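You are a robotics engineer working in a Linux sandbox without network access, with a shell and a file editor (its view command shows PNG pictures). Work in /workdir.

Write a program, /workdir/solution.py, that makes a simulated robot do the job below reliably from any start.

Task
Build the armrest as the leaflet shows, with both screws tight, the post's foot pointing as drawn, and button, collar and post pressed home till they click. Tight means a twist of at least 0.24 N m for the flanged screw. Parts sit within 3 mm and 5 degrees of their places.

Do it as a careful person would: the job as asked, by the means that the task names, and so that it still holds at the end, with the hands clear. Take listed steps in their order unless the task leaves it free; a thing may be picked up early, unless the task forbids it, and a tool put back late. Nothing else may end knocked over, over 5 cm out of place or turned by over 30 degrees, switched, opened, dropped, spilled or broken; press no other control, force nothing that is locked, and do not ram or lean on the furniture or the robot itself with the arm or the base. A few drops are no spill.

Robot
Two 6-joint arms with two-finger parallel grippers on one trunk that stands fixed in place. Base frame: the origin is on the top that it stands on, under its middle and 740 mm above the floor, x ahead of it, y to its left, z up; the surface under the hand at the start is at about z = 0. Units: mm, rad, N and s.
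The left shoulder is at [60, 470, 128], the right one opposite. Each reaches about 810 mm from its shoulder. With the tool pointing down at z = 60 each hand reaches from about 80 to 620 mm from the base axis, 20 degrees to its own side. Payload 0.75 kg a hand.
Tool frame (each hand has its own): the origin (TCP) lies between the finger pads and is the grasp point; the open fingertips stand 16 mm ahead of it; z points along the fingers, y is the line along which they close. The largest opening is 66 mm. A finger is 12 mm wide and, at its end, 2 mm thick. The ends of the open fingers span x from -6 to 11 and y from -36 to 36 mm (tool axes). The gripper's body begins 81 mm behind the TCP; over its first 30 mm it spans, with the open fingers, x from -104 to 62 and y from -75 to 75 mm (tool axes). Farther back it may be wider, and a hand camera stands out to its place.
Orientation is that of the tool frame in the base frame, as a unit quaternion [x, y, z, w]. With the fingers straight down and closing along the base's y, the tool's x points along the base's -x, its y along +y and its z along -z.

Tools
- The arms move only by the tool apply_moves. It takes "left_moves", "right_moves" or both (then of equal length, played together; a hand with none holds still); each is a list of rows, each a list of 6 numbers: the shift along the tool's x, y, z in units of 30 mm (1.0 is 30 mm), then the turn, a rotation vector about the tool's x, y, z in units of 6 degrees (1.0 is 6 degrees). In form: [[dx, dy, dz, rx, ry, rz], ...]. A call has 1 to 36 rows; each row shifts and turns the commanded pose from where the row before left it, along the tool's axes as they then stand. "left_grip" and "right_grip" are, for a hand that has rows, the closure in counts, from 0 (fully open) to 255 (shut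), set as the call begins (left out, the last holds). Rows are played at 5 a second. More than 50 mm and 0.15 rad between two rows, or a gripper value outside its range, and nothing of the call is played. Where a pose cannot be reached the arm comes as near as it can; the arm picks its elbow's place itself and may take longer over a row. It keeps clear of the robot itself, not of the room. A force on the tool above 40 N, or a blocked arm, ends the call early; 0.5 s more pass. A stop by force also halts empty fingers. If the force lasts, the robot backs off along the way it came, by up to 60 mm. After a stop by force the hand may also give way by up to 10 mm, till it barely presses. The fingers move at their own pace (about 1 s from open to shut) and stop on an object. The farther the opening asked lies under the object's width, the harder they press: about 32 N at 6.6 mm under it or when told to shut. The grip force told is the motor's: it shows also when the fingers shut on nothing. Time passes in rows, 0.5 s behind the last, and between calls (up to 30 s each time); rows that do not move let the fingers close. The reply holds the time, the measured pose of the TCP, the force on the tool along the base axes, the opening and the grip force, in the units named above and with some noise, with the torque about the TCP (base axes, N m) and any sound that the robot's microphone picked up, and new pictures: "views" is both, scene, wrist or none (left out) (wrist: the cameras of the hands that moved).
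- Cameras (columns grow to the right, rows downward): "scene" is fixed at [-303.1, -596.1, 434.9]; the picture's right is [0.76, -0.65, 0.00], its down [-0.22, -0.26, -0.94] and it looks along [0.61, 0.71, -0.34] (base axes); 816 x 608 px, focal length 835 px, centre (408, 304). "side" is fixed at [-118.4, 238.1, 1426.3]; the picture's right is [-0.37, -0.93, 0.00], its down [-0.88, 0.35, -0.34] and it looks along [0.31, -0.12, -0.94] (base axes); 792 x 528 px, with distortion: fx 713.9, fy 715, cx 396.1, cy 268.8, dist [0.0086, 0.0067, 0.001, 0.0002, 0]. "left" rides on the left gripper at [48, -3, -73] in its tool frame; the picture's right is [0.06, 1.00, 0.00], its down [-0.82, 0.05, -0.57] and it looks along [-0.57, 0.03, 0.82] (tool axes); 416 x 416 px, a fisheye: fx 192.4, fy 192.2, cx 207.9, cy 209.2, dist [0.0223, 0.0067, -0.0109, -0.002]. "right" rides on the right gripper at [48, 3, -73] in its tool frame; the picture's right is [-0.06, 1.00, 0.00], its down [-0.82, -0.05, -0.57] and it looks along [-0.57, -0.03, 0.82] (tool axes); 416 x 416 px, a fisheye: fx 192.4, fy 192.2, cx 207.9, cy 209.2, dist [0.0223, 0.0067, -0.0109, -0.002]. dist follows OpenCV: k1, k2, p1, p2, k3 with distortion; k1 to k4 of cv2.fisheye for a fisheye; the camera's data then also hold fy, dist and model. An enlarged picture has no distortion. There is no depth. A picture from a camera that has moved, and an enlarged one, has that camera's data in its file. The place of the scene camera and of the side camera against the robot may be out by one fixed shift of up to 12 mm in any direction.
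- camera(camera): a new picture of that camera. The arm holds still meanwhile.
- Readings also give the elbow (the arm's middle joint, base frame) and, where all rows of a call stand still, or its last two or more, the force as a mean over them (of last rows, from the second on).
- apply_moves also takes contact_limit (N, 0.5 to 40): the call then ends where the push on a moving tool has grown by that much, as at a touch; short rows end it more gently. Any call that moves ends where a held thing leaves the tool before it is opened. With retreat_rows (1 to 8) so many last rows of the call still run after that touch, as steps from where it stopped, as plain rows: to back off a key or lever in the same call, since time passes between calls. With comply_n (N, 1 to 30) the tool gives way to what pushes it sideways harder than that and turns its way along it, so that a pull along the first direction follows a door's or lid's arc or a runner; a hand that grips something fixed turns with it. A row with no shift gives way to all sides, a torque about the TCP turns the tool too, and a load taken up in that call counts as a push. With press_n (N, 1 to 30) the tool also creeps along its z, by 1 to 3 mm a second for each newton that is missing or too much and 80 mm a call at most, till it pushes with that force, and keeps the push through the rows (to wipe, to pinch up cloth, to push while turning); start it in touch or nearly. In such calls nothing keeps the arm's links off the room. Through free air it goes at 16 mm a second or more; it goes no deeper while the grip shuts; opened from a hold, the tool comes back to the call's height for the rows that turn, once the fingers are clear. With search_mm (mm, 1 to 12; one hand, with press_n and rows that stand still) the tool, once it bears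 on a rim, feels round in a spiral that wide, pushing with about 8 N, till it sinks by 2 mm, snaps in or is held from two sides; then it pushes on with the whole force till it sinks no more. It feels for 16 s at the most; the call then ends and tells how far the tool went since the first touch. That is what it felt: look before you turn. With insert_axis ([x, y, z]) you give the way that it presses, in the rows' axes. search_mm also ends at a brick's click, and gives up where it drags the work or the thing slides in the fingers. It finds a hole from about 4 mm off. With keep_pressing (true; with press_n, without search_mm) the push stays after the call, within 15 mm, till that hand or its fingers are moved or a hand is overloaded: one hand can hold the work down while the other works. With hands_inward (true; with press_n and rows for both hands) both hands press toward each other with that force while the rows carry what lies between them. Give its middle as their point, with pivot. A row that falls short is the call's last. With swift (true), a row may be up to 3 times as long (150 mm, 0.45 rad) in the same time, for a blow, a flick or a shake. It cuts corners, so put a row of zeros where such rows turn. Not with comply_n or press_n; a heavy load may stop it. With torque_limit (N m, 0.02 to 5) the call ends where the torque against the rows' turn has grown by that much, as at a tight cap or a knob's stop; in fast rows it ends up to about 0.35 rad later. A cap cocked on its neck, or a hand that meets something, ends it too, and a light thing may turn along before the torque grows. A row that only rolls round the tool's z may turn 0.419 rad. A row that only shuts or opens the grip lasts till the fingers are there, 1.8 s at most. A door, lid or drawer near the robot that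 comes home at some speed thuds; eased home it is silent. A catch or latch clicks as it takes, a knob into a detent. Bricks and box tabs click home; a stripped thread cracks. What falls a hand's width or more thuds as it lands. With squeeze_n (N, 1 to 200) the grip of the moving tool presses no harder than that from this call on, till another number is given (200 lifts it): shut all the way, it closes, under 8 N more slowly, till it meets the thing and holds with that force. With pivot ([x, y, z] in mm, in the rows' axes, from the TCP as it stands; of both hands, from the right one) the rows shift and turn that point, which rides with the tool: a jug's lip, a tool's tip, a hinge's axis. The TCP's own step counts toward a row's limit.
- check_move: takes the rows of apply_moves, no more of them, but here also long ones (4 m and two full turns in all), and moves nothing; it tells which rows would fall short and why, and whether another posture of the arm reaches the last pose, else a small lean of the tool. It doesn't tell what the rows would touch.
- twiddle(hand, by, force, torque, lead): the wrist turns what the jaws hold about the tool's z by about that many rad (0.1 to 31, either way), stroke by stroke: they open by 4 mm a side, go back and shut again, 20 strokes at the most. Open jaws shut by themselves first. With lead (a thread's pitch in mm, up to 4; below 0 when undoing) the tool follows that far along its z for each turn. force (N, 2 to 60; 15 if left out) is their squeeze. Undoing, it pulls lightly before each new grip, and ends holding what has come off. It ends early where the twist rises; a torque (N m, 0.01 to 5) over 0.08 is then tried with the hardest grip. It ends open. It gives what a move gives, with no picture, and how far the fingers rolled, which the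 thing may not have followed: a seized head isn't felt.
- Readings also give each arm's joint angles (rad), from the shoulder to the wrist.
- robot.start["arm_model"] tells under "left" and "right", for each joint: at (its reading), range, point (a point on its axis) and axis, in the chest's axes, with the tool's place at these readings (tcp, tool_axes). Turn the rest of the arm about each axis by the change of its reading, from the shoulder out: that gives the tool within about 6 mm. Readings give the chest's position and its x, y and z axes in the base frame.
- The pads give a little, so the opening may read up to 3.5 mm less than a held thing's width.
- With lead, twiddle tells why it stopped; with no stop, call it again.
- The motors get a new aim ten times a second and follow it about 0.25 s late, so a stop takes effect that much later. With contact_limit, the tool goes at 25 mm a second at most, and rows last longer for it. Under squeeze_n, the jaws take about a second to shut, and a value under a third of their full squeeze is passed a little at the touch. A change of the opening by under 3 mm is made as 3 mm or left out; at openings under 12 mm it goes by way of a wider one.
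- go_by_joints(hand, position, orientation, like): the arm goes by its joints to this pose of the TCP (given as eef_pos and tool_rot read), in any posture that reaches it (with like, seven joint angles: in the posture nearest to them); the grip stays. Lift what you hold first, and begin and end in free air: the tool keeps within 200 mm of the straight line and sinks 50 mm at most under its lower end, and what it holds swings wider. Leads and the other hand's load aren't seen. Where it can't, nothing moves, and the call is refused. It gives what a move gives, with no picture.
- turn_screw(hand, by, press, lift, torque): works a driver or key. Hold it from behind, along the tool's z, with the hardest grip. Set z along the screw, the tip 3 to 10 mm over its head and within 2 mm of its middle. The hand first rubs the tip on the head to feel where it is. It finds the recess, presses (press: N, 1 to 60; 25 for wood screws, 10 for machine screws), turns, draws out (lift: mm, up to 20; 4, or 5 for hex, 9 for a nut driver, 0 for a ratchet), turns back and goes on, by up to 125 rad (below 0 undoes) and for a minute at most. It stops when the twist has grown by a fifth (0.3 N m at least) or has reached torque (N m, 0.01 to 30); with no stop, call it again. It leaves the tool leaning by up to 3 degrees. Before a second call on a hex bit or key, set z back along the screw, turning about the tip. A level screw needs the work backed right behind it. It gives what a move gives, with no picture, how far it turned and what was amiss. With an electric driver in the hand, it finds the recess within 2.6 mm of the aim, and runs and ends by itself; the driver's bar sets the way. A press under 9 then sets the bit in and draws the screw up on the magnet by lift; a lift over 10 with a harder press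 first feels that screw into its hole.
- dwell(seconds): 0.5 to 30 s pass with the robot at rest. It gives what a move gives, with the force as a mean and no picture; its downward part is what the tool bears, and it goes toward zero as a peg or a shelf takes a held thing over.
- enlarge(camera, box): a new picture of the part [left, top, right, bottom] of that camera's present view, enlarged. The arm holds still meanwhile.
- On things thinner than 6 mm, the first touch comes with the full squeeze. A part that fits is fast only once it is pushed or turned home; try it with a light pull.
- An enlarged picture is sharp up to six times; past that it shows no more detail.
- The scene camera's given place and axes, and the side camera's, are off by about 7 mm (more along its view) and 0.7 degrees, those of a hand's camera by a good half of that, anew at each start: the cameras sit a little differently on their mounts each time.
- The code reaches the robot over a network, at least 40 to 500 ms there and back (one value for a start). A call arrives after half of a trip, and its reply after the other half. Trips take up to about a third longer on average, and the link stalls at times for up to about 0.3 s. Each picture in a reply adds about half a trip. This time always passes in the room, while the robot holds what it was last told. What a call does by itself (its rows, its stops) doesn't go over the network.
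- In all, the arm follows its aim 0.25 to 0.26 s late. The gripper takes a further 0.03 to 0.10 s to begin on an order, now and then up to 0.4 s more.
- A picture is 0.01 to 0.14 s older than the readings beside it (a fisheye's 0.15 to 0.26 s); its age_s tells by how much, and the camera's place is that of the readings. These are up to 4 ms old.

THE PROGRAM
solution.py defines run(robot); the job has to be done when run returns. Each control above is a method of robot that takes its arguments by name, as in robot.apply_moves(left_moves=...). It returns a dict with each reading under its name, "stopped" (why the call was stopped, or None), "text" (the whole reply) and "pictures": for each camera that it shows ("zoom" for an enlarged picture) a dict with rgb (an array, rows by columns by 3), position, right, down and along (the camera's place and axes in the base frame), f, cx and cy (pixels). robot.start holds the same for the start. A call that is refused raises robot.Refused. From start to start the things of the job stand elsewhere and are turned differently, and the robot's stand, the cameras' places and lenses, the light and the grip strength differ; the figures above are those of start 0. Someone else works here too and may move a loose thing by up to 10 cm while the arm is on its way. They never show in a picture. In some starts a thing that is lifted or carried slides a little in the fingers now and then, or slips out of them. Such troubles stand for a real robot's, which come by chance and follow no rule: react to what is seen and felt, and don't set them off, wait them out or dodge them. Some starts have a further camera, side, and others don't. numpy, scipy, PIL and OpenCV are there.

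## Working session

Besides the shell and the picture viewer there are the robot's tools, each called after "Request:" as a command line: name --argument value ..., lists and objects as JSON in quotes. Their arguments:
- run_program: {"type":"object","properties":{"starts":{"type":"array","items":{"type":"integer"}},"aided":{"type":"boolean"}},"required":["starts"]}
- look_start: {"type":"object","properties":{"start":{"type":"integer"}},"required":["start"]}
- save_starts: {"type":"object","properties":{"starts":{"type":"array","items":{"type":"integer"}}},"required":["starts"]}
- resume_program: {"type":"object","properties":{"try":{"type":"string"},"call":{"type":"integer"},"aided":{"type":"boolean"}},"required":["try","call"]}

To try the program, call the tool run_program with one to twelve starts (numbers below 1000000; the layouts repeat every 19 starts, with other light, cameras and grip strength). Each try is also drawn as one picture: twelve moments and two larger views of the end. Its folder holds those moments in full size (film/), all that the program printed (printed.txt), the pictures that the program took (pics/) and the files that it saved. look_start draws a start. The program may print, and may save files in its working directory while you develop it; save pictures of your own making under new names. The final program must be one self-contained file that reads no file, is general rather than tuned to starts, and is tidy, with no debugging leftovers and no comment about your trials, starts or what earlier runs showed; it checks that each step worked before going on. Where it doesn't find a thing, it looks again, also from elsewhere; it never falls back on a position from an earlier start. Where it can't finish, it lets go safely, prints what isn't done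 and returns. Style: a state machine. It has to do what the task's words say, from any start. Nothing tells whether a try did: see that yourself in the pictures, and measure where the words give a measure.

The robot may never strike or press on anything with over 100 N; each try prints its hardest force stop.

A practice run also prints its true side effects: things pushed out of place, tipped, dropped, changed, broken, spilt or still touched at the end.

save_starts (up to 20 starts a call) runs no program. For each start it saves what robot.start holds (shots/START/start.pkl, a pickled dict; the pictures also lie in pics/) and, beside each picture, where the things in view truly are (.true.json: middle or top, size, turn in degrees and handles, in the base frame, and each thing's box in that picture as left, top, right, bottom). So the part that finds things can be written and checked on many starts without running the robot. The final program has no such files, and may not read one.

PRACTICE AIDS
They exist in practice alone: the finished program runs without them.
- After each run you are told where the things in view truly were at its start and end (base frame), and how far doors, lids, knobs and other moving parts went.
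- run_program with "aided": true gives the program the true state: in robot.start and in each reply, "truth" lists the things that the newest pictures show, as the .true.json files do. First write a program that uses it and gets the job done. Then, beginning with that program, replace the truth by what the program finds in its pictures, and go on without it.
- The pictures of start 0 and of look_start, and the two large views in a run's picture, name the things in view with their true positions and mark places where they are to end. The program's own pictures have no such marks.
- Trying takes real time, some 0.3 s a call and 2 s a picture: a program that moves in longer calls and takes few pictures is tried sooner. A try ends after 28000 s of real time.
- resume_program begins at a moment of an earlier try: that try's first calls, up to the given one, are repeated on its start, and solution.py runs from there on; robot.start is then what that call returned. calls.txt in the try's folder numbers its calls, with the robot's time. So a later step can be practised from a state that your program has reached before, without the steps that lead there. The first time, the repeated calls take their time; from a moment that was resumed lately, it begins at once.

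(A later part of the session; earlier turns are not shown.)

```bash
cd /workdir && cat dev/m_plan.py dev/m_parts.py
```

```text
from m_hand import *
from m_parts import *


# ---------------------------------------------------------------------------
# Planning: clearance, routes, and stances for taking and leaving parts
# ---------------------------------------------------------------------------
class Room:
    """The solids that one arm has to keep clear of."""

    def __init__(self, placed, balls=()):
        solids = []
        for shape, T in placed:
            solids += [(apply(T, middle), T[:3, :3], half, False) for middle, half in shape.boxes]
            solids += [(apply(T, (x, y, (z0 + z1) / 2)), T[:3, :3], vec(r, r, (z1 - z0) / 2), True) for x, y, r, z0, z1 in shape.drums]
        solids += [(ball[:3], np.eye(3), np.full(3, ball[3]), True) for ball in balls]
        self.middles, self.axes, self.halves, self.drums = (np.array(column) for column in zip(*solids))

    def distances(self, points, chosen):
        local = np.abs((points[None] - self.middles[chosen, None]) @ self.axes[chosen])
        drums = self.drums[chosen]
        local[drums, :, 0] = np.hypot(local[drums, :, 0], local[drums, :, 1])
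        local[drums, :, 1] = 0
        out = local - self.halves[chosen, None]
        return np.linalg.norm(np.maximum(out, 0), axis=2) + np.minimum(out.max(2), 0)

    def clearance(self, balls, far=60.0):
        """The least distance of any of the balls from any solid, up to `far`."""
        middle = balls[:, :3].mean(0)
        extent = (np.linalg.norm(balls[:, :3] - middle, axis=1) + balls[:, 3]).max()
        near = np.flatnonzero(self.distances(middle[None], slice(None))[:, 0] < extent + far)
        return min(far, (self.distances(balls[:, :3], near) - balls[:, 3]).min()) if len(near) else far


def placed_balls(T, balls):
    return np.c_[apply(T, balls[:, :3]), balls[:, 3]]


def arm_balls(hand, q):
    """Balls along the upper arm and the forearm."""
    q = q + hand.calibration.bend(q)
    elbow, wrist = hand.chain.links(q)[:2]
    shoulder = hand.chain.shoulder
    corner = shoulder + 300 * (rot_z(q[0]) @ rot_y(q[1]))[:, 2]
    centres = np.r_[np.linspace(shoulder, corner, 6), np.linspace(elbow, wrist, 7)]
    return np.c_[centres + hand.calibration.x[9:12], (28, 28, 28, 35, 45, 56, 55, 40, 28, 28, 28, 28, 28)]


def limb_balls(hand):
    """Balls round an arm and its gripper as they stand now."""
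    return np.r_[arm_balls(hand, hand.q), placed_balls(hand.T, hand_balls(66)[-21:])] + (0, 0, 0, 15)


class Stance:
    """One hand at one grasp of a part in one place: joints there, backed off, and lifted."""
    BACK = 42.0

    def __init__(self, hand, grasp, place, joints, opening, berth, cost):
        self.hand, self.grasp, self.place, self.opening, self.berth, self.cost = hand, grasp, place, opening, berth, cost
        self.q, self.backed, self.lifted = joints
        self.T = place @ grasp.tool


class Planner:
    POSTURE = vec(0, 0.3, 1.3, 0, 1.5, 0)

    def __init__(self, cell, hand, thing=None):
        """Plans for this hand, with the thing it is about to move left out of the room."""
        self.cell, self.hand, self.thing = cell, hand, thing
        self.daring = thing.daring if thing else 0
        placed = [(t.kind.shape, t.T) for t in cell.things if t.T is not None and t is not thing and t is not hand.held]
        self.solids = placed + [(cell.jig_shape, cell.jig), (cell.wall_shape, cell.jig)]
        self.room = Room(self.solids)

    def joints(self, T, near=None):
        """Joint angles for a pose in the usual posture, well off the arm's limits."""
        hand = self.hand
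        reach = T[:3, 3] - hand.chain.hand * T[:3, 2] - hand.chain.shoulder
        if np.linalg.norm(reach) > 640 or math.hypot(*reach[:2]) < 120 or math.hypot(*(T[:3, 3] - hand.chain.shoulder)[:2]) < 170:
            return None
        q = hand.joints_for(T, self.POSTURE if near is None else near, 0.12)
        if q is None or q[4] < 0.3 or abs(q[3]) > 2.3 or self.stretch(q) > 599 + 1.5 * self.daring:
            return None
        return q

    def stretch(self, q):
        return np.linalg.norm(self.hand.chain.links(q + self.hand.calibration.bend(q))[1] - self.hand.chain.shoulder)

    def stance(self, grasp, place, lift=30.0, plays=(7, 5, 3.5)):
        """The stance for this grasp and place if the hand has room for it, else None."""
        T = place @ grasp.tool
        if T[2, 2] > (0.1 if T[2, 3] > 50 else -0.5) or abs(T[2, 1]) > 0.52:
            return None
        joints = []
        for goal in (T, T @ pose(-Stance.BACK * EZ), shifted(T, lift * EZ)):
            joints.append(self.joints(goal, joints[0] if joints else None))
            if joints[-1] is None or np.abs(joints[-1] - joints[0]).max() > 1.0:
                return None
        kind = self.thing.kind
        spare = kind.reach - max(self.hand.burden(q, kind, inv(grasp.tool)) for q in joints[::2])
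        if spare < -0.04 * self.daring or self.room.clearance(arm_balls(self.hand, joints[0])) < 5:
            return None
        plays, room = (2.0,) if grasp.ledge else plays, 0
        for play, berth in [(play, 7) for play in plays] + [(plays[-1], 3.5)]:
            if berth < 7 and room < -3.5:
                break
            opening = min(Hand.OPEN, round(grasp.width + 2 * play))
            low, room = self.elbow_room(T, opening, place, berth)
            if min(low, room) > -0.8 * self.daring:
                stretch = max(self.stretch(q) for q in joints)
                cost = (grasp.least_cost(place) + (max(0, stretch - 560) / 25) ** 2 + 6 * max(0, 1 - spare / 0.08)
                        + (plays[0] - play) / 2 + 1.5 * max(0, 1 - room / 8) + 2 * max(0, 1.5 - low) + 4 * (7 - berth)
                        + max(0, abs(joints[0][5]) - 2.2) + 2 * max(0, 0.7 - joints[0][4]) + self.hand.mishaps[grasp])
                return Stance(self.hand, grasp, place, joints, opening, berth, cost)
        return None

    def elbow_room(self, T, opening, place, berth):
        """What the gripper has to spare on its way into a grasp: over the bench, and from the things round about.

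        Its body keeps a `berth` from them, its fingers less."""
        balls = hand_balls(opening)
        low = (apply(T, balls[:, :3])[:, 2] - balls[:, 3] - np.interp(balls[:, 2], (-80, -20, 16), (12, 4, 0))).min()
        if low < -2:
            return low, -math.inf
        margins = np.interp(balls[:, 2], (-80, -20, 16), (berth, 3, 1))
        balls = np.c_[balls[:, :3], balls[:, 3] + margins]
        swept = np.vstack([placed_balls(T @ pose(-back * EZ), balls) for back in (0, 12, 28)])
        room = self.room.clearance(swept, 10)
        return low, room if room < -2 or Room([(self.thing.kind.shape, place)]).clearance(swept, 10) > 0 else -2

    def cheapest(self, offers, places, **options):
        """The best stance at any of the places, or None. `offers` tells what each grasp costs elsewhere."""
        pairs = [(extra + grasp.least_cost(place), grasp, place) for grasp, extra in offers.items() for place in places]
        best = None
        for least, grasp, place in sorted(pairs, key=lambda pair: pair[0]):
            if best and least > best.cost - 0.05:
                break
            stance = self.stance(grasp, place, **options)
            if stance:
                stance.cost += offers[grasp]
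                best = stance if not best or stance.cost < best.cost else best
        return best

    def stances(self, places, **options):
        """The cheapest stance for each grasp that has one."""
        found = {grasp: self.cheapest({grasp: 0}, places, **options) for grasp in self.thing.kind.grasps}
        return {grasp: stance for grasp, stance in found.items() if stance}

    def vantage(self, point, far, turn, slant=14):
        """Joint angles from which the camera sees a point `slant` off the tool's axis, the hand turned by about `turn`."""
        hand = self.hand
        outward = about(EZ, heading(point - hand.chain.shoulder))
        for lean, swing in sorted(((a, b) for a in (0, 15, 30, 45, -15) for b in (0, 30, -30, 70, -70)), key=lambda o: math.hypot(2 * o[0], o[1])):
            R = outward @ about(EY, -lean) @ about(EZ, turn + swing) @ DOWN
            T = pose(point - R @ (hand.mount[:3, 3] + far * about(EY, -slant) @ EZ), R)
            q = self.joints(T)
            if q is not None and self.margin(q, hand.balls(Hand.OPEN), self.room) > 18:
                return q
        return None

    # -- routes ------------------------------------------------------------
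    def margin(self, q, balls, room):
        """Clearance of the hand, its load and the arm; the bench counts half."""
        moved = placed_balls(self.hand.calibration.forward(q), balls)
        return min(room.clearance(moved, 35), room.clearance(arm_balls(self.hand, q), 35) + 10, (moved[:, 2] - moved[:, 3]).min() / 2)

    def raised(self, q, height):
        """The same pose higher up, drawn in toward the shoulder where the reach asks for it."""
        T = self.hand.calibration.forward(q)
        inward = unit((self.hand.chain.shoulder - T[:3, 3]) * (1, 1, 0))
        for pull in (0, 0.25, 0.5, 0.8):
            found = self.joints(shifted(T, height * (EZ + pull * inward)), q)
            if found is not None and np.abs(found - q).max() < 1.2:
                return found
        return None

    def hoist(self):
        """Joint angles that lift a load too heavy for the shoulder: the elbow raises it, then the wrist draws it in."""
        hand, path = self.hand, [self.hand.q]
        bent, (_, shoulder, elbow, _, wrist, _) = hand.q + hand.calibration.bend(hand.q), np.eye(6)
        for turn in np.linspace(0, min(0.32, bent[2] - hand.chain.crank - 0.15), 6)[1:]:
            rise = hand.chain.links(bent - turn * elbow)[1] - hand.chain.links(bent)[1]
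            q = hand.joints_for(shifted(hand.T, rise), path[-1])
            if q is not None:
                path.append(q + (hand.q - q) * shoulder)
        while hand.burden(path[-1]) > Hand.LIFTS - 0.03 and path[-1][4] < 2:
            path.append(path[-1] + 0.08 * wrist)
        return path

    def route(self, goal, opening):
        """Joint angles along a roomy way to the goal, or None."""
        hand, start = self.hand, self.hand.q
        balls = hand.balls(opening)
        room = Room(self.solids, limb_balls(self.cell.other(hand)))
        least = min(8, self.margin(start, balls, room) - 1.5, self.margin(goal, balls, room) - 1.5)
        legs = {}

        def leg(a, b):
            key = a.tobytes() + b.tobytes()
            if key not in legs:
                length = max(apart(hand.chain.forward(a), hand.chain.forward(b))[0], 200 * np.abs(b - a).max())
                path = np.linspace(a, b, int(length / 14) + 2)[1:]
                cost = length
                for q in path:
                    margin = self.margin(q, balls, room)
                    cost += length / len(path) * 12 * max(0, 1 - margin / 32) ** 2 if margin > least else math.inf
                    if cost == math.inf:
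                        break
                legs[key] = (cost, list(path))
            return legs[key]

        def ends(q):
            return [[]] + [[up] for up in (self.raised(q, height) for height in (45, 100, 170)) if up is not None]

        firsts, lasts, best = ends(start), ends(goal), (math.inf, None)
        detours = [[]] + [[self.POSTURE * (0, 1, 1, 1, 1, 0) + (start + goal) / 2 * (1, 0, 0, 0, 0, 1) - (0, back, 0, 0, -back, 0)]
                          for back in (0.1, 0.35, 0.6)]
        for detour in detours:
            for first in firsts:
                for last in lasts:
                    points = [start] + first + detour + last + [goal]
                    cost, path = 25.0 * len(points), []
                        if cost < best[0]:
                            cost, path = cost + leg(a, b)[0], path + leg(a, b)[1]
                    best = min(best, (cost, path), key=lambda option: option[0])
            if best[1] is not None:
                break
        return best[1]
from m_shapes import *


# ---------------------------------------------------------------------------
# The parts: how each can be held, and how it can rest on the bench
# ---------------------------------------------------------------------------
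class Grasp:
    """The tool's pose in a part's frame, with the width that the fingers close on.

    The fingertips stand `aside` of the point. With a `ledge`, they sink by that much more, till they rest on the part."""

    def __init__(self, point, axes, width, bite, cost, aside=0.0, ledge=0.0):
        self.point, self.width, self.cost, self.ledge = vec(*point), width, cost, ledge
        self.tool = pose(self.point - axes @ (TIP - (aside, 0, bite)), axes)

    def least_cost(self, place):
        """What speaks against this grasp of a part in this place: chiefly how far the tool leans."""
        return self.cost + (math.degrees(math.acos(np.clip(-place[2, :3] @ self.tool[:3, 2], -1, 1))) / 25) ** 2


def pinches(point, width, bite, tilts, across=(EY, -EY), toward=-EZ, cost=0.0, asides=(0,)):
    """Grasps whose fingertips pass a point by `bite`, coming along `toward` or tilted from it."""
    return [Grasp(point, frame(about(y, tilt) @ toward, y), width, bite, cost, aside)
            for y in across for tilt in tilts for aside in asides]


class Kind:
    """What is known of a sort of thing.

    `marks` are points inside it, by the colour that it has there. `rests` are the ways in which it lies still,
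    the usual one first, and `topples` those from which it falls into one of them. A large thing is looked
    for at the heights `levels`, and may lean by about `lean` degrees. `pushes` hold the fingertips just over
    its top, and `in_hand` is its shape with the edges stressed that matter while it is held. A `ragged`
    outline does not tell how far off the thing is. `gleams` are points of bright steel on its top, and a
    `key` is the small shape by which alone its ends differ; turned by `flip` it looks much the same from afar.
    It has its `weight` in newtons, and the shoulder lifts it up to the load `reach`."""

    def __init__(self, name, shape, marks=None, grasps=(), rests=(), turns=1, reversible=False, topples=(), levels=(),
                 lean=1.5, pushes=(), in_hand=None, ragged=False, gleams=None, key=None, flip=None, weight=0.0, reach=0.93):
        self.name, self.shape, self.marks, self.grasps, self.round = name, shape, marks, grasps, turns > 2
        self.levels, self.lean, self.pushes, self.in_hand = levels, lean, pushes, in_hand or shape
        self.ragged, self.gleams, self.key, self.flip, self.weight, self.reach = ragged, gleams, key, flip, weight, reach
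        rims = [(x + r * c, y + r * s, z) for x, y, z0, z1, r0, r1, _ in shape.limbs
                for z, r in np.linspace((z0, r0), (z1, r1), 2 + int((z1 - z0) / 9)) for c, s in ((1, 0), (0, 1), (-1, 0), (0, -1))]
        points = np.r_[shape.rows[:, :3], np.reshape(rims, (-1, 3)), np.zeros((int(not len(shape.rows)), 3))]
        self.points = points[::len(points) // 120 + 1]
        self.middle = (points.min(0) + points.max(0)) / 2
        self.radius = np.linalg.norm(points - self.middle, axis=1).max()
        self.twins = [pose(R=about(EZ, 360 * k / turns)) for k in range(turns)]
        if reversible:
            self.twins += [pose(2 * self.middle[2] * EZ, about(EX, 180)) @ twin for twin in self.twins]
        self.rests, self.topples = ([pose(vec(*-(R @ self.middle)[:2], -(points @ R[2]).min()), R) for R in turned]
                                    for turned in (rests, topples))

    def alike(self, T):
        """All poses that look the same as this one."""
        return [T @ twin for twin in self.twins]

    def nearest(self, T, wanted):
        """The pose that looks the same as T and is turned least from the wanted one."""
        best = max(self.alike(T), key=lambda option: np.sum(option[:3, :3] * wanted[:3, :3]))
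        if self.round:
            best[:3, :3] = turn_onto(wanted[:3, 2], best[:3, 2]) @ wanted[:3, :3]
        return best

    def resting(self, T):
        """The pose near T in which the thing lies flat on a known level, or T if it seems propped."""
        ups = [(rest @ twin)[2, :3] for rest in self.rests for twin in self.twins]
        if self.round:
            ups = [about(EZ, heading(T[2]) - heading(up)) @ up for up in ups]
        up = T[:3, :3] @ max(ups, key=lambda up: up @ T[2, :3])
        middle = apply(T, self.middle)
        flat = pose(middle, turn_onto(up, EZ)) @ pose(-middle) @ T
        drop = min((level - apply(flat, self.points)[:, 2].min() for level in LEVELS), key=abs)
        return shifted(flat, drop * EZ) if abs(drop) < 5 and angle(up, EZ) < (12 if self.radius < 20 else 5.5) else T


class Thing:
    def __init__(self, kind, T=None, fixed=False):
        self.kind, self.T = kind, T
        self.fixed = fixed          # whether it is furniture, or part of the armrest by now
        self.last = None            # where it was before it got lost
        self.daring = 0             # by how many steps the margins are cut, since no hand can take it otherwise

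    @property
    def middle(self):
        return apply(self.T, self.kind.middle)

    def balls(self):
        return np.c_[apply(self.T, self.kind.points), np.zeros(len(self.kind.points))]

    def lose(self):
        if self.T is not None:
            self.last, self.T = self.middle, None


def tipped(*degrees, axis=EX):
    return [about(axis, d) for d in degrees]


def lattice(xs, ys, zs):
    return np.stack(np.meshgrid(xs, ys, zs, indexing="ij"), -1).reshape(-1, 3).astype(float)


def hoop(radius, zs, count=6):
    return np.array([about(EZ, 360 * k / count) @ (radius, 0, z) for k in range(count) for z in zs])


STEEP = (0, 10, -10, 20, -20, 30, -30, 40, -40, 48, -48, 60, -60)
ALL_ROUND = STEEP + (75, -75, 90, -90, 105, -105, 120, -120, 135, -135, 150, -150, 180)

PLATE = Kind(
    "plate", strap_shape(2.0, 4, 102, 24), {"pale": lattice((-98, -69, -41, -14, 14, 41, 69, 98), (-18, 18), 2)},
    pinches((0, 0, 2), 48, 4.5, STEEP[:7], (EY,)) + pinches((0, 0, 2), 48, 3, STEEP[:7], (EY,), cost=2)
    + pinches((0, 0, 2), 48, 0.6, (0,), (EY,), cost=4),
    tipped(0), 2, reversible=True, levels=(22, 0, 12, PAD_TOP, STUD_TOP))
SLEEVE = Kind(
    "sleeve", sleeve_shape(),
    {"dark": np.r_[lattice((-94, -70, -40, 40, 70, 94), (-15, 15), 5), lattice((-19, 19), (-9, 9), (50, 92))]},
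    pinches((0, 0, 70), 31.2, 4, STEEP) + pinches((0, 0, 70), 51.2, 4, STEEP[5:], (EX, -EX), cost=3),
    tipped(0, 96, -96), levels=(0, 12, 22, 42, STUD_TOP), key=boss_shape())
SCREW = Kind(
    "screw", screw_shape(), {"grey": np.r_[hoop(8, [12.5]), lattice(0, 0, (2, 7, 15))]},
    pinches((0, 0, 12.6), 20, 3.6, STEEP, (EY,)) + pinches((0, 0, 5), 5.7, 2.5, (130, -135, 150, -150, 165, -165, 180), (EY,))
    + pinches((0, 0, 12.6), 20, 3.2, STEEP[:5], (EY,), cost=4, asides=(3, -3)) + [Grasp((0, 0, 14.5), DOWN, 10.8, 0, 25, ledge=1.5)]
    + pinches((0, 0, 12.6), 20, 2.5, ALL_ROUND[11:19], (EY,), cost=3),
    tipped(0, 58, 180), 24, topples=tipped(85), gleams=hoop(8.5, [13], 20))
SPRING = Kind(
    "spring", spring_shape(), {"coiled": hoop(3.8, (2, 9, 17, 24), 4)},
    pinches((0, 0, 18), 11, 2.5, ALL_ROUND[:17], (EY,)) + pinches((0, 0, 18), 11, 0.5, STEEP[7:], (EY,), cost=1)
    + pinches((0, 0, 20), 11, 2.5, STEEP[:3], (EY,), cost=4, asides=(2.5, -2.5)),
    tipped(0, 90), 24, reversible=True, ragged=True, gleams=np.r_[hoop(5.2, [25.5], 20), hoop(4.2, [25.5], 20)])
BUTTON = Kind(
    "button", button_shape(), {"orange": hoop(11, (3, 19))},
    pinches((0, 0, 12), 27, 4, ALL_ROUND, (EY,)), tipped(0, 180, 90), 24, pushes=pinches((0, 0, 26), 6, 0, STEEP[:7], (EY,)))
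COLLAR = Kind(
    "collar", collar_shape(), {"grey": np.r_[lattice((-26, 26), (-15, 0, 15), (3, 15)), lattice((-9, 9), (-16, 16), (3, 15))]},
    pinches((0, 0, 9), 38.4, 4, ALL_ROUND, (EY,)) + pinches((0, 0, 9), 58.4, 4, ALL_ROUND, (EX,), cost=2)
    + pinches((0, 0, 15), 38.4, 2, STEEP[:9], (EY,), cost=6) + pinches((0, 0, 15), 58.4, 2, STEEP[:9], (EX,), cost=8),
    tipped(0, 180, 90) + tipped(90, axis=EY), 2, lean=3, pushes=pinches((0, 0, 21), 30, 0, STEEP[:7], (EY,)))
POST = Kind(
    "post", post_shape(), {"black": np.r_[lattice((-10, 10), 0, np.linspace(10, 144, 7)), lattice((-12, 12), (25, 50, 76), 152.5)]},
    [grasp for height, tilts, cost in ((122, (-17, -8, -28), 0), (111, (-17, -28), 1.5), (95, (0, 17, -17), 1),
                                       (70, (0, 17, -17), 3), (45, (0, 17, -17, 30, -30), 6))
     for s in (1, -1) for grasp in pinches((0, 0, height), 20, 8, tilts, (s * EY,), -s * EX, cost)],
    tipped(88.5, -88.5, axis=EY) + tipped(95, 180), levels=(0, 14, 40), lean=6, weight=4.0, reach=1.025,
    pushes=pinches((0, 0, 159), 24, 0, STEEP[:9], (EX, -EX)))
DRIVING = [grasp for height, bite, cost in ((170, 9, 0), (170, 5, 1), (155, 7, 1.5))
           for grasp in pinches((0, 0, height), 33.2, bite, (-20,), (EY,), -EX, cost)]
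DRIVER = Kind(
    "screwdriver", driver_shape(),
    {"yellow": lattice(0, (-7, 7), (108, 116, 190, 196)), "black": lattice(0, (-9, 9), (135, 155, 175)), "grey": lattice(0, 0, (30, 60, 85))},
    DRIVING + [grasp for height, width in ((188, 34), (160, 33), (135, 29), (110, 27))
               for grasp in pinches((0, 0, height), width, 5, (0, 30, -30), (EY,), -EX, 2)],
    tipped(-88.5, axis=EY), 24, levels=(0, 14, 40), in_hand=driver_shape(0.3, 0.6, 1, 4), flip=pose(304 * EZ, about(EX, 180)))
LEAFLET = Kind(
    "leaflet", leaflet_shape(),
    {"white": np.r_[lattice(2, np.linspace(-203, 203, 9), 5), lattice(20, (-203, 203), 40)],
     "bench": np.r_[lattice(-9, np.linspace(-203, 203, 9), 0), lattice((0, 15), (-222, 222), 0)]}, rests=tipped(0))
PAD = Kind("pad", studs_shape())
STAND = Kind("stand", stand_shape())
```

```bash
cd /workdir && cat tmp/res.sh tmp/devsol.py dev/aid.py && cat dev/m_stock.py dev/m_job.py
```

```text
#!/bin/bash
# res.sh RUN CK : writes a solution.py that resumes from that checkpoint
cat > /workdir/solution.py <<F
import sys; sys.path.insert(0,'/workdir/dev')
from aid import *
def run(robot):
    c=restore(robot,'/workdir/runs/$1/ck_$2.pkl'); $3
    c.run()
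F
import sys; sys.path.insert(0,'/workdir/dev')
from aid import *
def run(robot):
    DevJob(Rec(robot)).run()
from m_job import *
import pickle, os, sys, copy, time, traceback
from util import overlay, tile
np.set_printoptions(linewidth=200,suppress=True,precision=1)
DEG=vec(1,1,1,57.3,57.3,57.3)
NAMES={'backing plate':PLATE,'arm sleeve':SLEEVE,'button spring':SPRING,'flanged screw':SCREW,'height button':BUTTON,'guide collar':COLLAR,'arm post':POST,'cross screwdriver':DRIVER,'arm pad':PAD}
KINDS={k.name:k for k in (PAD,PLATE,SLEEVE,SCREW,SPRING,BUTTON,COLLAR,POST,DRIVER,LEAFLET,STAND)}
class Rec:
    """dev wrapper: counts calls, remembers truth"""
    def __init__(s,robot,n=0):
        s.r=robot; s.Refused=robot.Refused; s.start=robot.start; s.n=n; s.time=robot.start.get('time_s',0); s.last=robot.start; s.truth=robot.start.get('truth',[]); s.out=open('log.txt','w',buffering=1); s.trace=open('trace.txt','w',buffering=1); s.fits=open('fits.pkl','wb')
    def __getattr__(s,name):
        def f(**k):
            if time.time()-T0>REAL_LIMIT: raise RuntimeError('real time is up')
            r=getattr(s.r,name)(**k); s.n+=1
            for cam,p in r.get('pictures',{}).items(): p['file']='%03d_%s'%(s.n,cam)
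            if 'time_s' in r: s.time=r['time_s']; s.last=r
            if r.get('truth') and r.get('pictures'): s.truth=(r['truth']+s.truth)[:60]
            if r.get('stopped') or 'heard' in r:
                print(f'  [{s.n} {name}]',r.get('stopped'),r.get('heard'),file=s.out)
            return r
        return f
def fmt(x):
    if isinstance(x,(float,np.floating)): return '%.2f'%x
    if isinstance(x,np.ndarray): return '['+' '.join('%.1f'%v if np.abs(x).max()>2 else '%.2f'%v for v in x)+']'
    return str(x)
_send,_view=Hand.send,View.__init__
def traced(h,aims,opening=None,free=True,**o):
    a0,q0=h.aim.copy(),h.q.copy(); m=lambda x:' '.join('%4.0f'%(1e3*v) for v in x)
    try: return _send(h,aims,opening,free,**o)
    finally:
        r=h.cell.robot; pt=h.hold[:3,3] if h.held else TIP
        if hasattr(r,'trace'): print('%d %s %2d %-10s da %s |dq %s |a-q %s |ld %s |'%(r.n,h.side[0],len(aims),sys._getframe(2).f_code.co_name[:10],m(h.aim-a0),m(h.q-q0),m(h.aim-h.q),m(h.band(h.q)[0])),fmt(apply(h.T,pt)),fmt(h.force),'%.2f'%h.torque[2],h.opening,file=r.trace)
def viewed(v,picture):
    _view(v,picture); v.file=picture.get('file')
Hand.send,View.__init__=traced,viewed
class DevJob(Job):
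    shots=0; shift0=None; until=None
    def true_of(s,kind,p):
        ts=[t for t in s.robot.truth if NAMES.get(t['name']) is kind]
        if s.shift0 is None:
            pad=[t for t in s.robot.start.get('truth',[]) if t['name']=='arm pad']
            if not pad or s.jig is None: return ''
            s.shift0=s.jig@pose(-vec(*pad[0]['centre'])*(1,1,0))
        if not ts: return ''
        if kind is SCREW: ts=[t for t in ts if np.linalg.norm(apply(s.shift0,t['centre'])-p)<40] or ts
        t=ts[0]; e=p-apply(s.shift0,t['centre'])
        return 'ERR %s yaw %d tilt %d z %s'%(fmt(e),t['yaw'],t['tilt'],t['foot_top_z'][0])
    def note(s,tag,hand=None,*a):
        try: s.note1(tag,hand,*a)
        except Exception: traceback.print_exc(file=s.robot.out)
        if tag=='state':
            s.checkpoint(a[0])
            if a[0]==s.until: s.state=State.DONE
    def note1(s,tag,hand,*a):
        head=f'{s.robot.n} {s.robot.time:.0f}s {tag} {hand.side[0] if hand else ""}'; out=s.robot.out
        if a and isinstance(a[-1],Fit):
            thing,f=a; s.shots+=1; was=s.where(thing); p=apply(f.T,thing.kind.middle)
            print(head,thing.kind.name,'sh %.2f n %d sc %.2f'%(f.share,f.count,f.score),'moved',fmt(np.r_[p-apply(was,thing.kind.middle),gap(f.T,was)[3:]*57.3]) if was is not None else '','p',fmt(p),'tilt %.0f'%angle(f.T[:3,2],EZ),s.true_of(thing.kind,p),f'#{s.shots}',file=out)
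            if hand:
                V=sorted(hand.views,key=lambda v:v.f)
                items=[(thing.kind.shape,f.T)]+[(sh,T) for sh,T,g in s.screens(thing)]
                tile([overlay(v,items) for v in V],len(V),f'n{s.shots:03d}_{tag}.jpg')
        elif tag=='examine':
            s.shots+=1; best=a[3]
            print(head,fmt(a[0]),fmt(a[1]),' '.join('%s%d:%.2f'%(x[0][:3],x[1],x[2]) for x in a[2]),*[s.true_of(k,apply(T,k.middle)) for k,T in best],f'#{s.shots}',file=out)
            tile([overlay(v,[(k.shape,T) for k,T in best]) for v in hand.views],2,f'n{s.shots:03d}_{tag}.jpg')
        else: print(head,*[fmt(x) for x in a],file=out)
    def match(s,hand,thing,start,prior,*a,**k):
        fit=super().match(hand,thing,start,prior,*a,**k)
        pack=lambda v:(v.file,v.T,np.packbits(v.valid))
        s.true_of(thing.kind,start[:3,3])
        pickle.dump(dict(n=s.robot.n,by=sys._getframe(1).f_code.co_name,kind=thing.kind.name,start=start,prior=prior,a=a,k=k,views=[pack(v) for v in hand.views],T=hand.T,mount=hand.mount,
            things=[(t.kind.name,s.where(t)) for t in s.things if t is not thing and t.T is not None],jig=s.jig,fit=(fit.T,fit.share,fit.count),shift0=s.shift0,
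            truth=[t for t in s.robot.truth if NAMES.get(t['name']) is thing.kind][:2]),s.robot.fits); s.robot.fits.flush()
        return fit
    def run(s):
        try: super().run()
        except Exception:
            traceback.print_exc(file=s.robot.out); print('CRASH',traceback.format_exc().strip().split('\n')[-1][:200])
    def recover(s):
        print(s.robot.n,'TROUBLE',s.state.name,traceback.format_exc().strip().split('\n')[-1],[l.split(' in ')[-1] for l in traceback.format_exc().split('\n') if ' in ' in l and 'File' in l],file=s.robot.out)
        super().recover()
    def checkpoint(s,tag=''):
        r=s.robot; s.robot=None; views=[h.views for h in s.hands]
        for h in s.hands: h.views=[]
        pickle.dump(s,open(f'ck_{r.n}.pkl','wb')); s.robot=r
        for h,v in zip(s.hands,views): h.views=v
        print('checkpoint',r.n,tag,'real %.0f cpu %.0f'%(time.time()-T0,time.process_time()),file=r.out)
T0=time.time()
REAL_LIMIT=2500
def restore(robot,path):
    c=pickle.load(open(path,'rb')); c.robot=Rec(robot,int(path.split('_')[-1][:-4]))
    c.jig_shape,c.wall_shape,c.jig_spots=jig_shape(),wall_shape(),jig_spots_shape(); c.until=None
    for t in c.things: t.kind=KINDS[t.kind.name]; t.__dict__.setdefault('daring',0)
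    c.__dict__.setdefault('home',None); c.__dict__.setdefault('clock',0); c.__dict__.setdefault('deadline',2800)
    for h in c.hands:
        if h.source and h.held: h.source.grasp=min(h.held.kind.grasps,key=lambda g:np.abs(g.tool-h.source.grasp.tool).sum())
    return c
def driver_pose(t): return pose((*t['centre'][:2],15.5),about(EZ,t['yaw']))@pose((100.5,0,0),about(EY,-90))
from m_move import *


# ---------------------------------------------------------------------------
# Taking stock: finding the jig, the leaflet and every loose thing
# ---------------------------------------------------------------------------
class Finder(Mover):
    # Rounds of points to look at from afar, in the jig's frame, each with the hand's turn.
    OUTLOOKS = ([(-170, -130, 15), (130, -140, 70), (-170, 130, 15), (130, 140, 70)],
                [(0, -330, 40), (150, -20, 40), (-200, -260, -30), (-190, 0, 60), (0, 330, 40)])

    def find_fixtures(self, pictures):
        """Lays the jig's frame by the given pictures, then ties both hands to it. Returns their wide views."""
        fits = {name: find_jig(View(picture), self.jig_shape) for name, picture in pictures.items()}
        most = max(fit.count for fit in fits.values())
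        fits = {name: fit for name, fit in fits.items() if fit.share > 0.5 and fit.count > 0.3 * most}
        if self.jig is None:
            if not fits:
                raise Trouble("the pad is not to be seen")
            yaw = np.average([heading(fit.T[:3, 0]) for fit in fits.values()], weights=[1 if name in self.lens else 20 for name in fits])
            self.jig = pose(np.mean([fit.p for fit in fits.values()], 0) * (1, 1, 0), about(EZ, yaw))
            self.pad.T = self.jig.copy()
        views = [self.tie(hand) for hand in sorted(self.hands, key=lambda hand: apart(hand.T, self.jig)[0])]
        self.find_leaflet(views)
        return views

    def tie(self, hand):
        """Ties a hand to the jig, from where it stands or else from over the jig. Returns its wide view."""
        side = np.sign(hand.chain.shoulder[1])
        for attempt in range(4):
            if attempt or math.dist(hand.T[:2, 3], self.jig[:2, 3]) > 240:
                over = pose(apply(self.jig, (-50, side * (130 - 20 * attempt), 235)), about(EZ, -12 * side * attempt) @ DOWN)
                self.travel(hand, hand.joints_for(over, Planner.POSTURE))
            hand.pause(opening=Hand.OPEN)
            if (hand.calibrate_mount() or attempt > 1) and self.look(hand, (apply(self.jig, (-20, 0, 10)), 170)):
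                return hand.views[0]
        raise Trouble(f"the {hand.side} hand does not see the jig")

    def find_leaflet(self, views):
        """The leaflet's stand is the one tall thing near the work."""
        self.leaflet.T = None
        sights = [self.sight(view) for view in views]
        places = level_grid(self.jig[0, 3] + np.arange(90, 280, 5), np.arange(-520, 100, 5), 0).reshape(-1, 3)
        for T in propose(sights, LEAFLET, LEAFLET.rests[0], places, range(-20, 21, 2))[:1]:
            fit = fit_shape(views, LEAFLET.shape, T, spread((8, 8, 0.5), (0.3, 0.3, 3)), self.screens(), (8, 5, 3))
            self.note("leaflet", None, fit.p, fit.share, likeness(sights, LEAFLET.marks, fit.T[:3, :3], fit.p[None])[0])
            if likeness(sights, LEAFLET.marks, fit.T[:3, :3], fit.p[None])[0] > 0.5:
                self.leaflet.T = fit.T
                return
        raise Trouble("the leaflet is not to be seen")

    def missing(self):
        return [thing for thing in self.things if thing.T is None]

    def search(self, views=()):
        """Looks for all missing things: first where they last were, then all over the bench."""
        views, tried = list(views), []
        rounds = [[(thing.last * (1, 1, 0), turn) for thing in self.missing() if thing.last is not None for turn in (10, 80)]]
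        rounds += [[(apply(self.jig, (x, y, 0)), turn) for x, y, turn in outlooks] for outlooks in self.OUTLOOKS]
        for outlooks in rounds:
            if outlooks and self.missing():
                for point, turn in outlooks:
                    hand = self.glance(point, 290, turn)
                    views += hand.views[:1] if hand else []
                for thing in self.missing():
                    if thing.kind.levels and views:
                        self.spot_large(thing, views)
                self.spot_small(views, tried)

    def spot_large(self, thing, views):
        sights, best = [self.sight(view) for view in views], Fit(np.eye(4))
        for k, level in enumerate(thing.kind.levels):
            if best.score < (1.8 if thing.last is not None else 1.6 if k == 1 else 1.3):
                places = level_grid(np.arange(90, self.jig[0, 3] + 350, 6), np.arange(-500, 560, 6), level).reshape(-1, 3)
                fits = recognise(sights, thing.kind, places, self.screens())
                fits = [fit for fit in fits if np.all(apply(inv(self.jig) @ fit.T, thing.kind.middle)[:2] < (320, 490))]
                best = max(fits + [best], key=lambda fit: fit.score)
        if thing.kind.flip is not None and best.score > 0:
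            start = thing.kind.resting(best.T @ thing.kind.flip)
            other = best_fit(views, thing.kind.shape, start, spread((6, 6, 1.5), (1.5, 1.5, 5), offset=best.T[:3, 3] / 2 - start[:3, 3] / 2), self.screens())
            best = max(best, scored(sights, thing.kind, other), key=lambda fit: fit.score)
        self.note("large", None, thing, best)
        if best.score > 1.1:
            thing.T = thing.kind.resting(best.T)

    def spot_small(self, views, tried):
        """Goes to the patches that most views agree on and sees what they are."""
        for _ in range(9):
            if all(thing.kind.levels for thing in self.missing()):
                return
            patches = [(*middle, min(1, area / 120), k) for k, view in enumerate(views)
                       for middle, area in self.sight(view).patches()
                       if area < 6000 and all(np.linalg.norm(middle - spot) > 24 for spot in tried)]
            if not patches:
                return
            points, weights, owners = np.split(np.array(patches), (3, 4), 1)
            near = (np.linalg.norm(points[:, None] - points, axis=2) < 20) * weights.T
            support = sum((near * (owners.T == k)).max(1) for k in range(len(views)))
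            if support.max() < 0.6:
                return
            tried.append(np.average(points, 0, near[support.argmax()]))
            self.examine(tried[-1], views, min(support.max(), 4))

    def examine(self, spot, views, support):
        """Tells from close by, and if need be from several sides, which small part lies at a spot, and how."""
        loose = [thing for thing in self.things if not thing.fixed and not thing.kind.levels]
        places = footings(self.jig_shape, self.jig, spot, 34, 2)
        for thing in (self.plate, self.sleeve):
            if thing.fixed:
                tops = footings(thing.kind.shape, thing.T, spot, 34, 2)
                places = np.r_[places, tops[tops[:, 2] > 0]]
        sights, options, ranked = [], [], []
        for turn in (70, -10, 130):
            hand = self.glance(spot, 190, turn, 28)
            if hand is None:
                continue
            views.append(hand.views[0])
            sights.append(self.sight(hand.views[-1]))
            for kind in dict.fromkeys(thing.kind for thing in loose):
                fits = recognise(sights[-1:], kind, places, self.screens(), range(0, 360, 15))
                options += [(kind, rest, fit.T) for rest, fit in enumerate(fits) if fit.score > 0.45]
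            ranked = sorted(((self.weigh(sights, kind, T) + 0.15 * (rest == 0), kind.name, rest, k)
                             for k, (kind, rest, T) in enumerate(options)), reverse=True)
            self.note("examine", hand, spot, support, [(name, rest, round(score, 2)) for score, name, rest, _ in ranked[:4]], [(options[k][0], options[k][2]) for *_, k in ranked[:1]])
            if not ranked or ranked[0][0] < 0.6:
                return
            rival = next((option[0] for option in ranked if option[1:3] != ranked[0][1:3]), 0)
            if ranked[0][0] > 1.9 - 0.5 * len(sights) and ranked[0][0] - rival > 0.35 / len(sights) ** 2:
                break
        if ranked and ranked[0][0] + 0.15 * support > 1.3:
            kind, _, T = options[ranked[0][3]]
            thing = min((thing for thing in loose if thing.kind is kind),
                        key=lambda thing: -1 if thing.T is None else np.linalg.norm(thing.middle - spot))
            if thing.T is None or ranked[0][0] > 1.6:
                thing.T = T

    def weigh(self, sights, kind, T):
        """The mean score of a pose over pictures that may each be a little off."""
        prior = spread((2.5, 2.5, 1), (kind.lean, kind.lean, 4))
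        fits = [fit_shape([sight.view], kind.shape, T, prior, self.screens(), (9, 6, 4, 2.5)) for sight in sights]
        return np.mean([scored([sight], kind, fit).score for sight, fit in zip(sights, fits)])

    def find_studs(self):
        """Measures just where the pad's studs stand, if need be from a second side."""
        for turn in (20, 70):
            hand = self.glance(apply(self.pad.T, (0, 0, STUD_TOP)), 210, turn)
            if hand:
                for y in (STUD, -STUD):
                    hand.picture(apply(self.pad.T, (0, y, 45)), 18)
                if self.refit(hand, self.pad, 2.5):
                    return
from m_screw import *


# ---------------------------------------------------------------------------
# The job as a state machine
# ---------------------------------------------------------------------------
class State(enum.Enum):
    SURVEY = "finding the parts"
    ARRANGE = "laying the parts within reach"
    PLATE = "laying the plate over the studs"
    SLEEVE = "setting the sleeve over the studs"
    INSERT = "setting the screws in"
    RUN_DOWN = "running the screws down"
    TIGHTEN = "tightening the screws"
    STOW = "putting the screwdriver back"
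    SPRING = "setting the spring in"
    BUTTON = "pressing the button home"
    COLLAR = "pressing the collar home"
    POST = "pressing the post home"
    CLEAR = "taking the hands clear"
    DONE = "done"


class Job(Screwer):
    TRIES = 12      # troubles in one state before the job is given up

    def __init__(self, robot):
        super().__init__(robot)
        self.state = State.SURVEY
        self.troubles = collections.Counter()

    def run(self):
        with contextlib.suppress(Overdue):
            while self.state is not State.DONE and self.troubles[self.state] < self.TRIES:
                self.step()
        if self.state is State.DONE:
            print("The armrest is built.")
            return
        self.deadline = self.clock + 300
        if self.jig is not None:
            with contextlib.suppress(Trouble, Overdue):
                self.recover()
                self.do_clear()
        states = list(State)
        print("Not done:", "; ".join(state.value for state in states[states.index(self.state):-1]))

    def step(self):
        try:
            self.attempt = None
            self.state = getattr(self, "do_" + self.state.name.lower())()
            self.note("state", None, self.state.name)
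        except Trouble as trouble:
            print(f"{self.state.value}: {trouble}")
            self.troubles[self.state] += 1
            if self.attempt:
                self.attempt.hand.mishaps[self.attempt.grasp] += 1.5
            self.recover()

    def recover(self):
        """Frees both hands and sets down what they still hold."""
        for hand in self.hands if self.jig is not None else ():
            for attempt in range(4):
                try:
                    self.free(hand, anywhere=attempt == 3)
                    break
                except Trouble as trouble:
                    print(f"freeing the {hand.side} hand: {trouble}")

    def free(self, hand, anywhere):
        hand.relax()
        if self.still_holds(hand) and hand.held.fixed:
            self.release(hand, hand.opening + 9)
        elif not hand.held and (hand.opening < 15 or hand.squeeze > 8):
            hand.pause(opening=max(15, hand.opening + 10))
        self.retreat(hand)
        if hand.held and anywhere:
            self.let_go(hand)
        elif hand.held:
            self.put_back(hand)

    # -- the states; each returns the next one ---------------------------------
    def do_survey(self):
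        pictures = self.robot.start["pictures"]
        if self.troubles[self.state]:
            for hand in self.hands:
                hand.move(hand.T @ pose((10, 0, -12), about(EZ, 12)))
            pictures = {name: self.call("camera", camera=name)["pictures"][name] for name in pictures}
        self.search(self.find_fixtures(pictures))
        return State.ARRANGE

    def do_arrange(self):
        if self.troubles[self.state] < 2:
            if self.missing():
                self.move_aside(self.post)
            self.pair_screws()
            for thing in list(self.seats)[2:]:
                self.keep_in_reach(thing)
        return State.PLATE

    def pair_screws(self):
        """The screws are alike, so each is meant for the stud on its own side."""
        right, left = self.screws
        if not any(screw.T is None or self.near_seat(screw) for screw in self.screws) and right.middle[1] > left.middle[1]:
            right.T, left.T = left.T, right.T

    def do_plate(self):
        self.find_studs()
        self.mount(self.plate)
        return State.SLEEVE

    def do_sleeve(self):
        self.find_studs()
        self.mount(self.sleeve)
        return State.INSERT

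    def do_insert(self):
        self.pair_screws()
        for screw in self.screws:
            self.mount(screw)
        return State.RUN_DOWN

    def do_run_down(self):
        if not all(screw.fixed for screw in self.screws):
            return State.INSERT
        for screw in self.screws:
            if screw.T[2, 3] > self.SEATED + 1.5:
                self.run_down(screw)
        if self.troubles[self.state] < 4 and any(screw.T[2, 3] > self.SEATED + 2.5 for screw in self.screws):
            raise Trouble("a screw is not down yet")
        return State.TIGHTEN

    def do_tighten(self):
        hand = self.fetch(self.driver, {self.hands[1]: dict.fromkeys(DRIVING, 0)})
        for screw in self.screws:
            if screw not in self.tight:
                self.tighten(hand, screw)
        return State.STOW

    def do_stow(self):
        hand = self.hands[1]
        if hand.held:
            self.put_back(hand)
        self.search()
        if self.driver.T is not None and self.stowed():
            return State.SPRING
        self.troubles[State.STOW] += 1
        self.fetch(self.driver, {hand: dict.fromkeys(DRIVER.grasps, 0)})
        return State.STOW

    def stowed(self):
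        return np.linalg.norm(self.driver.middle - apply(self.home, DRIVER.middle)) < 35 and angle(self.driver.T[:3, 2], self.home[:3, 2]) < 18

    def do_spring(self):
        self.mount(self.spring)
        return State.BUTTON

    def do_button(self):
        self.mount(self.button)
        return State.COLLAR

    def do_collar(self):
        self.mount(self.collar)
        self.collar.T = COLLAR.nearest(self.collar.T, self.sleeve.T)
        return State.POST

    def do_post(self):
        self.mount(self.post)
        return State.CLEAR

    def do_clear(self):
        for hand in self.hands:
            self.park(hand)
        return State.DONE


def run(robot):
    Job(robot).run()
```

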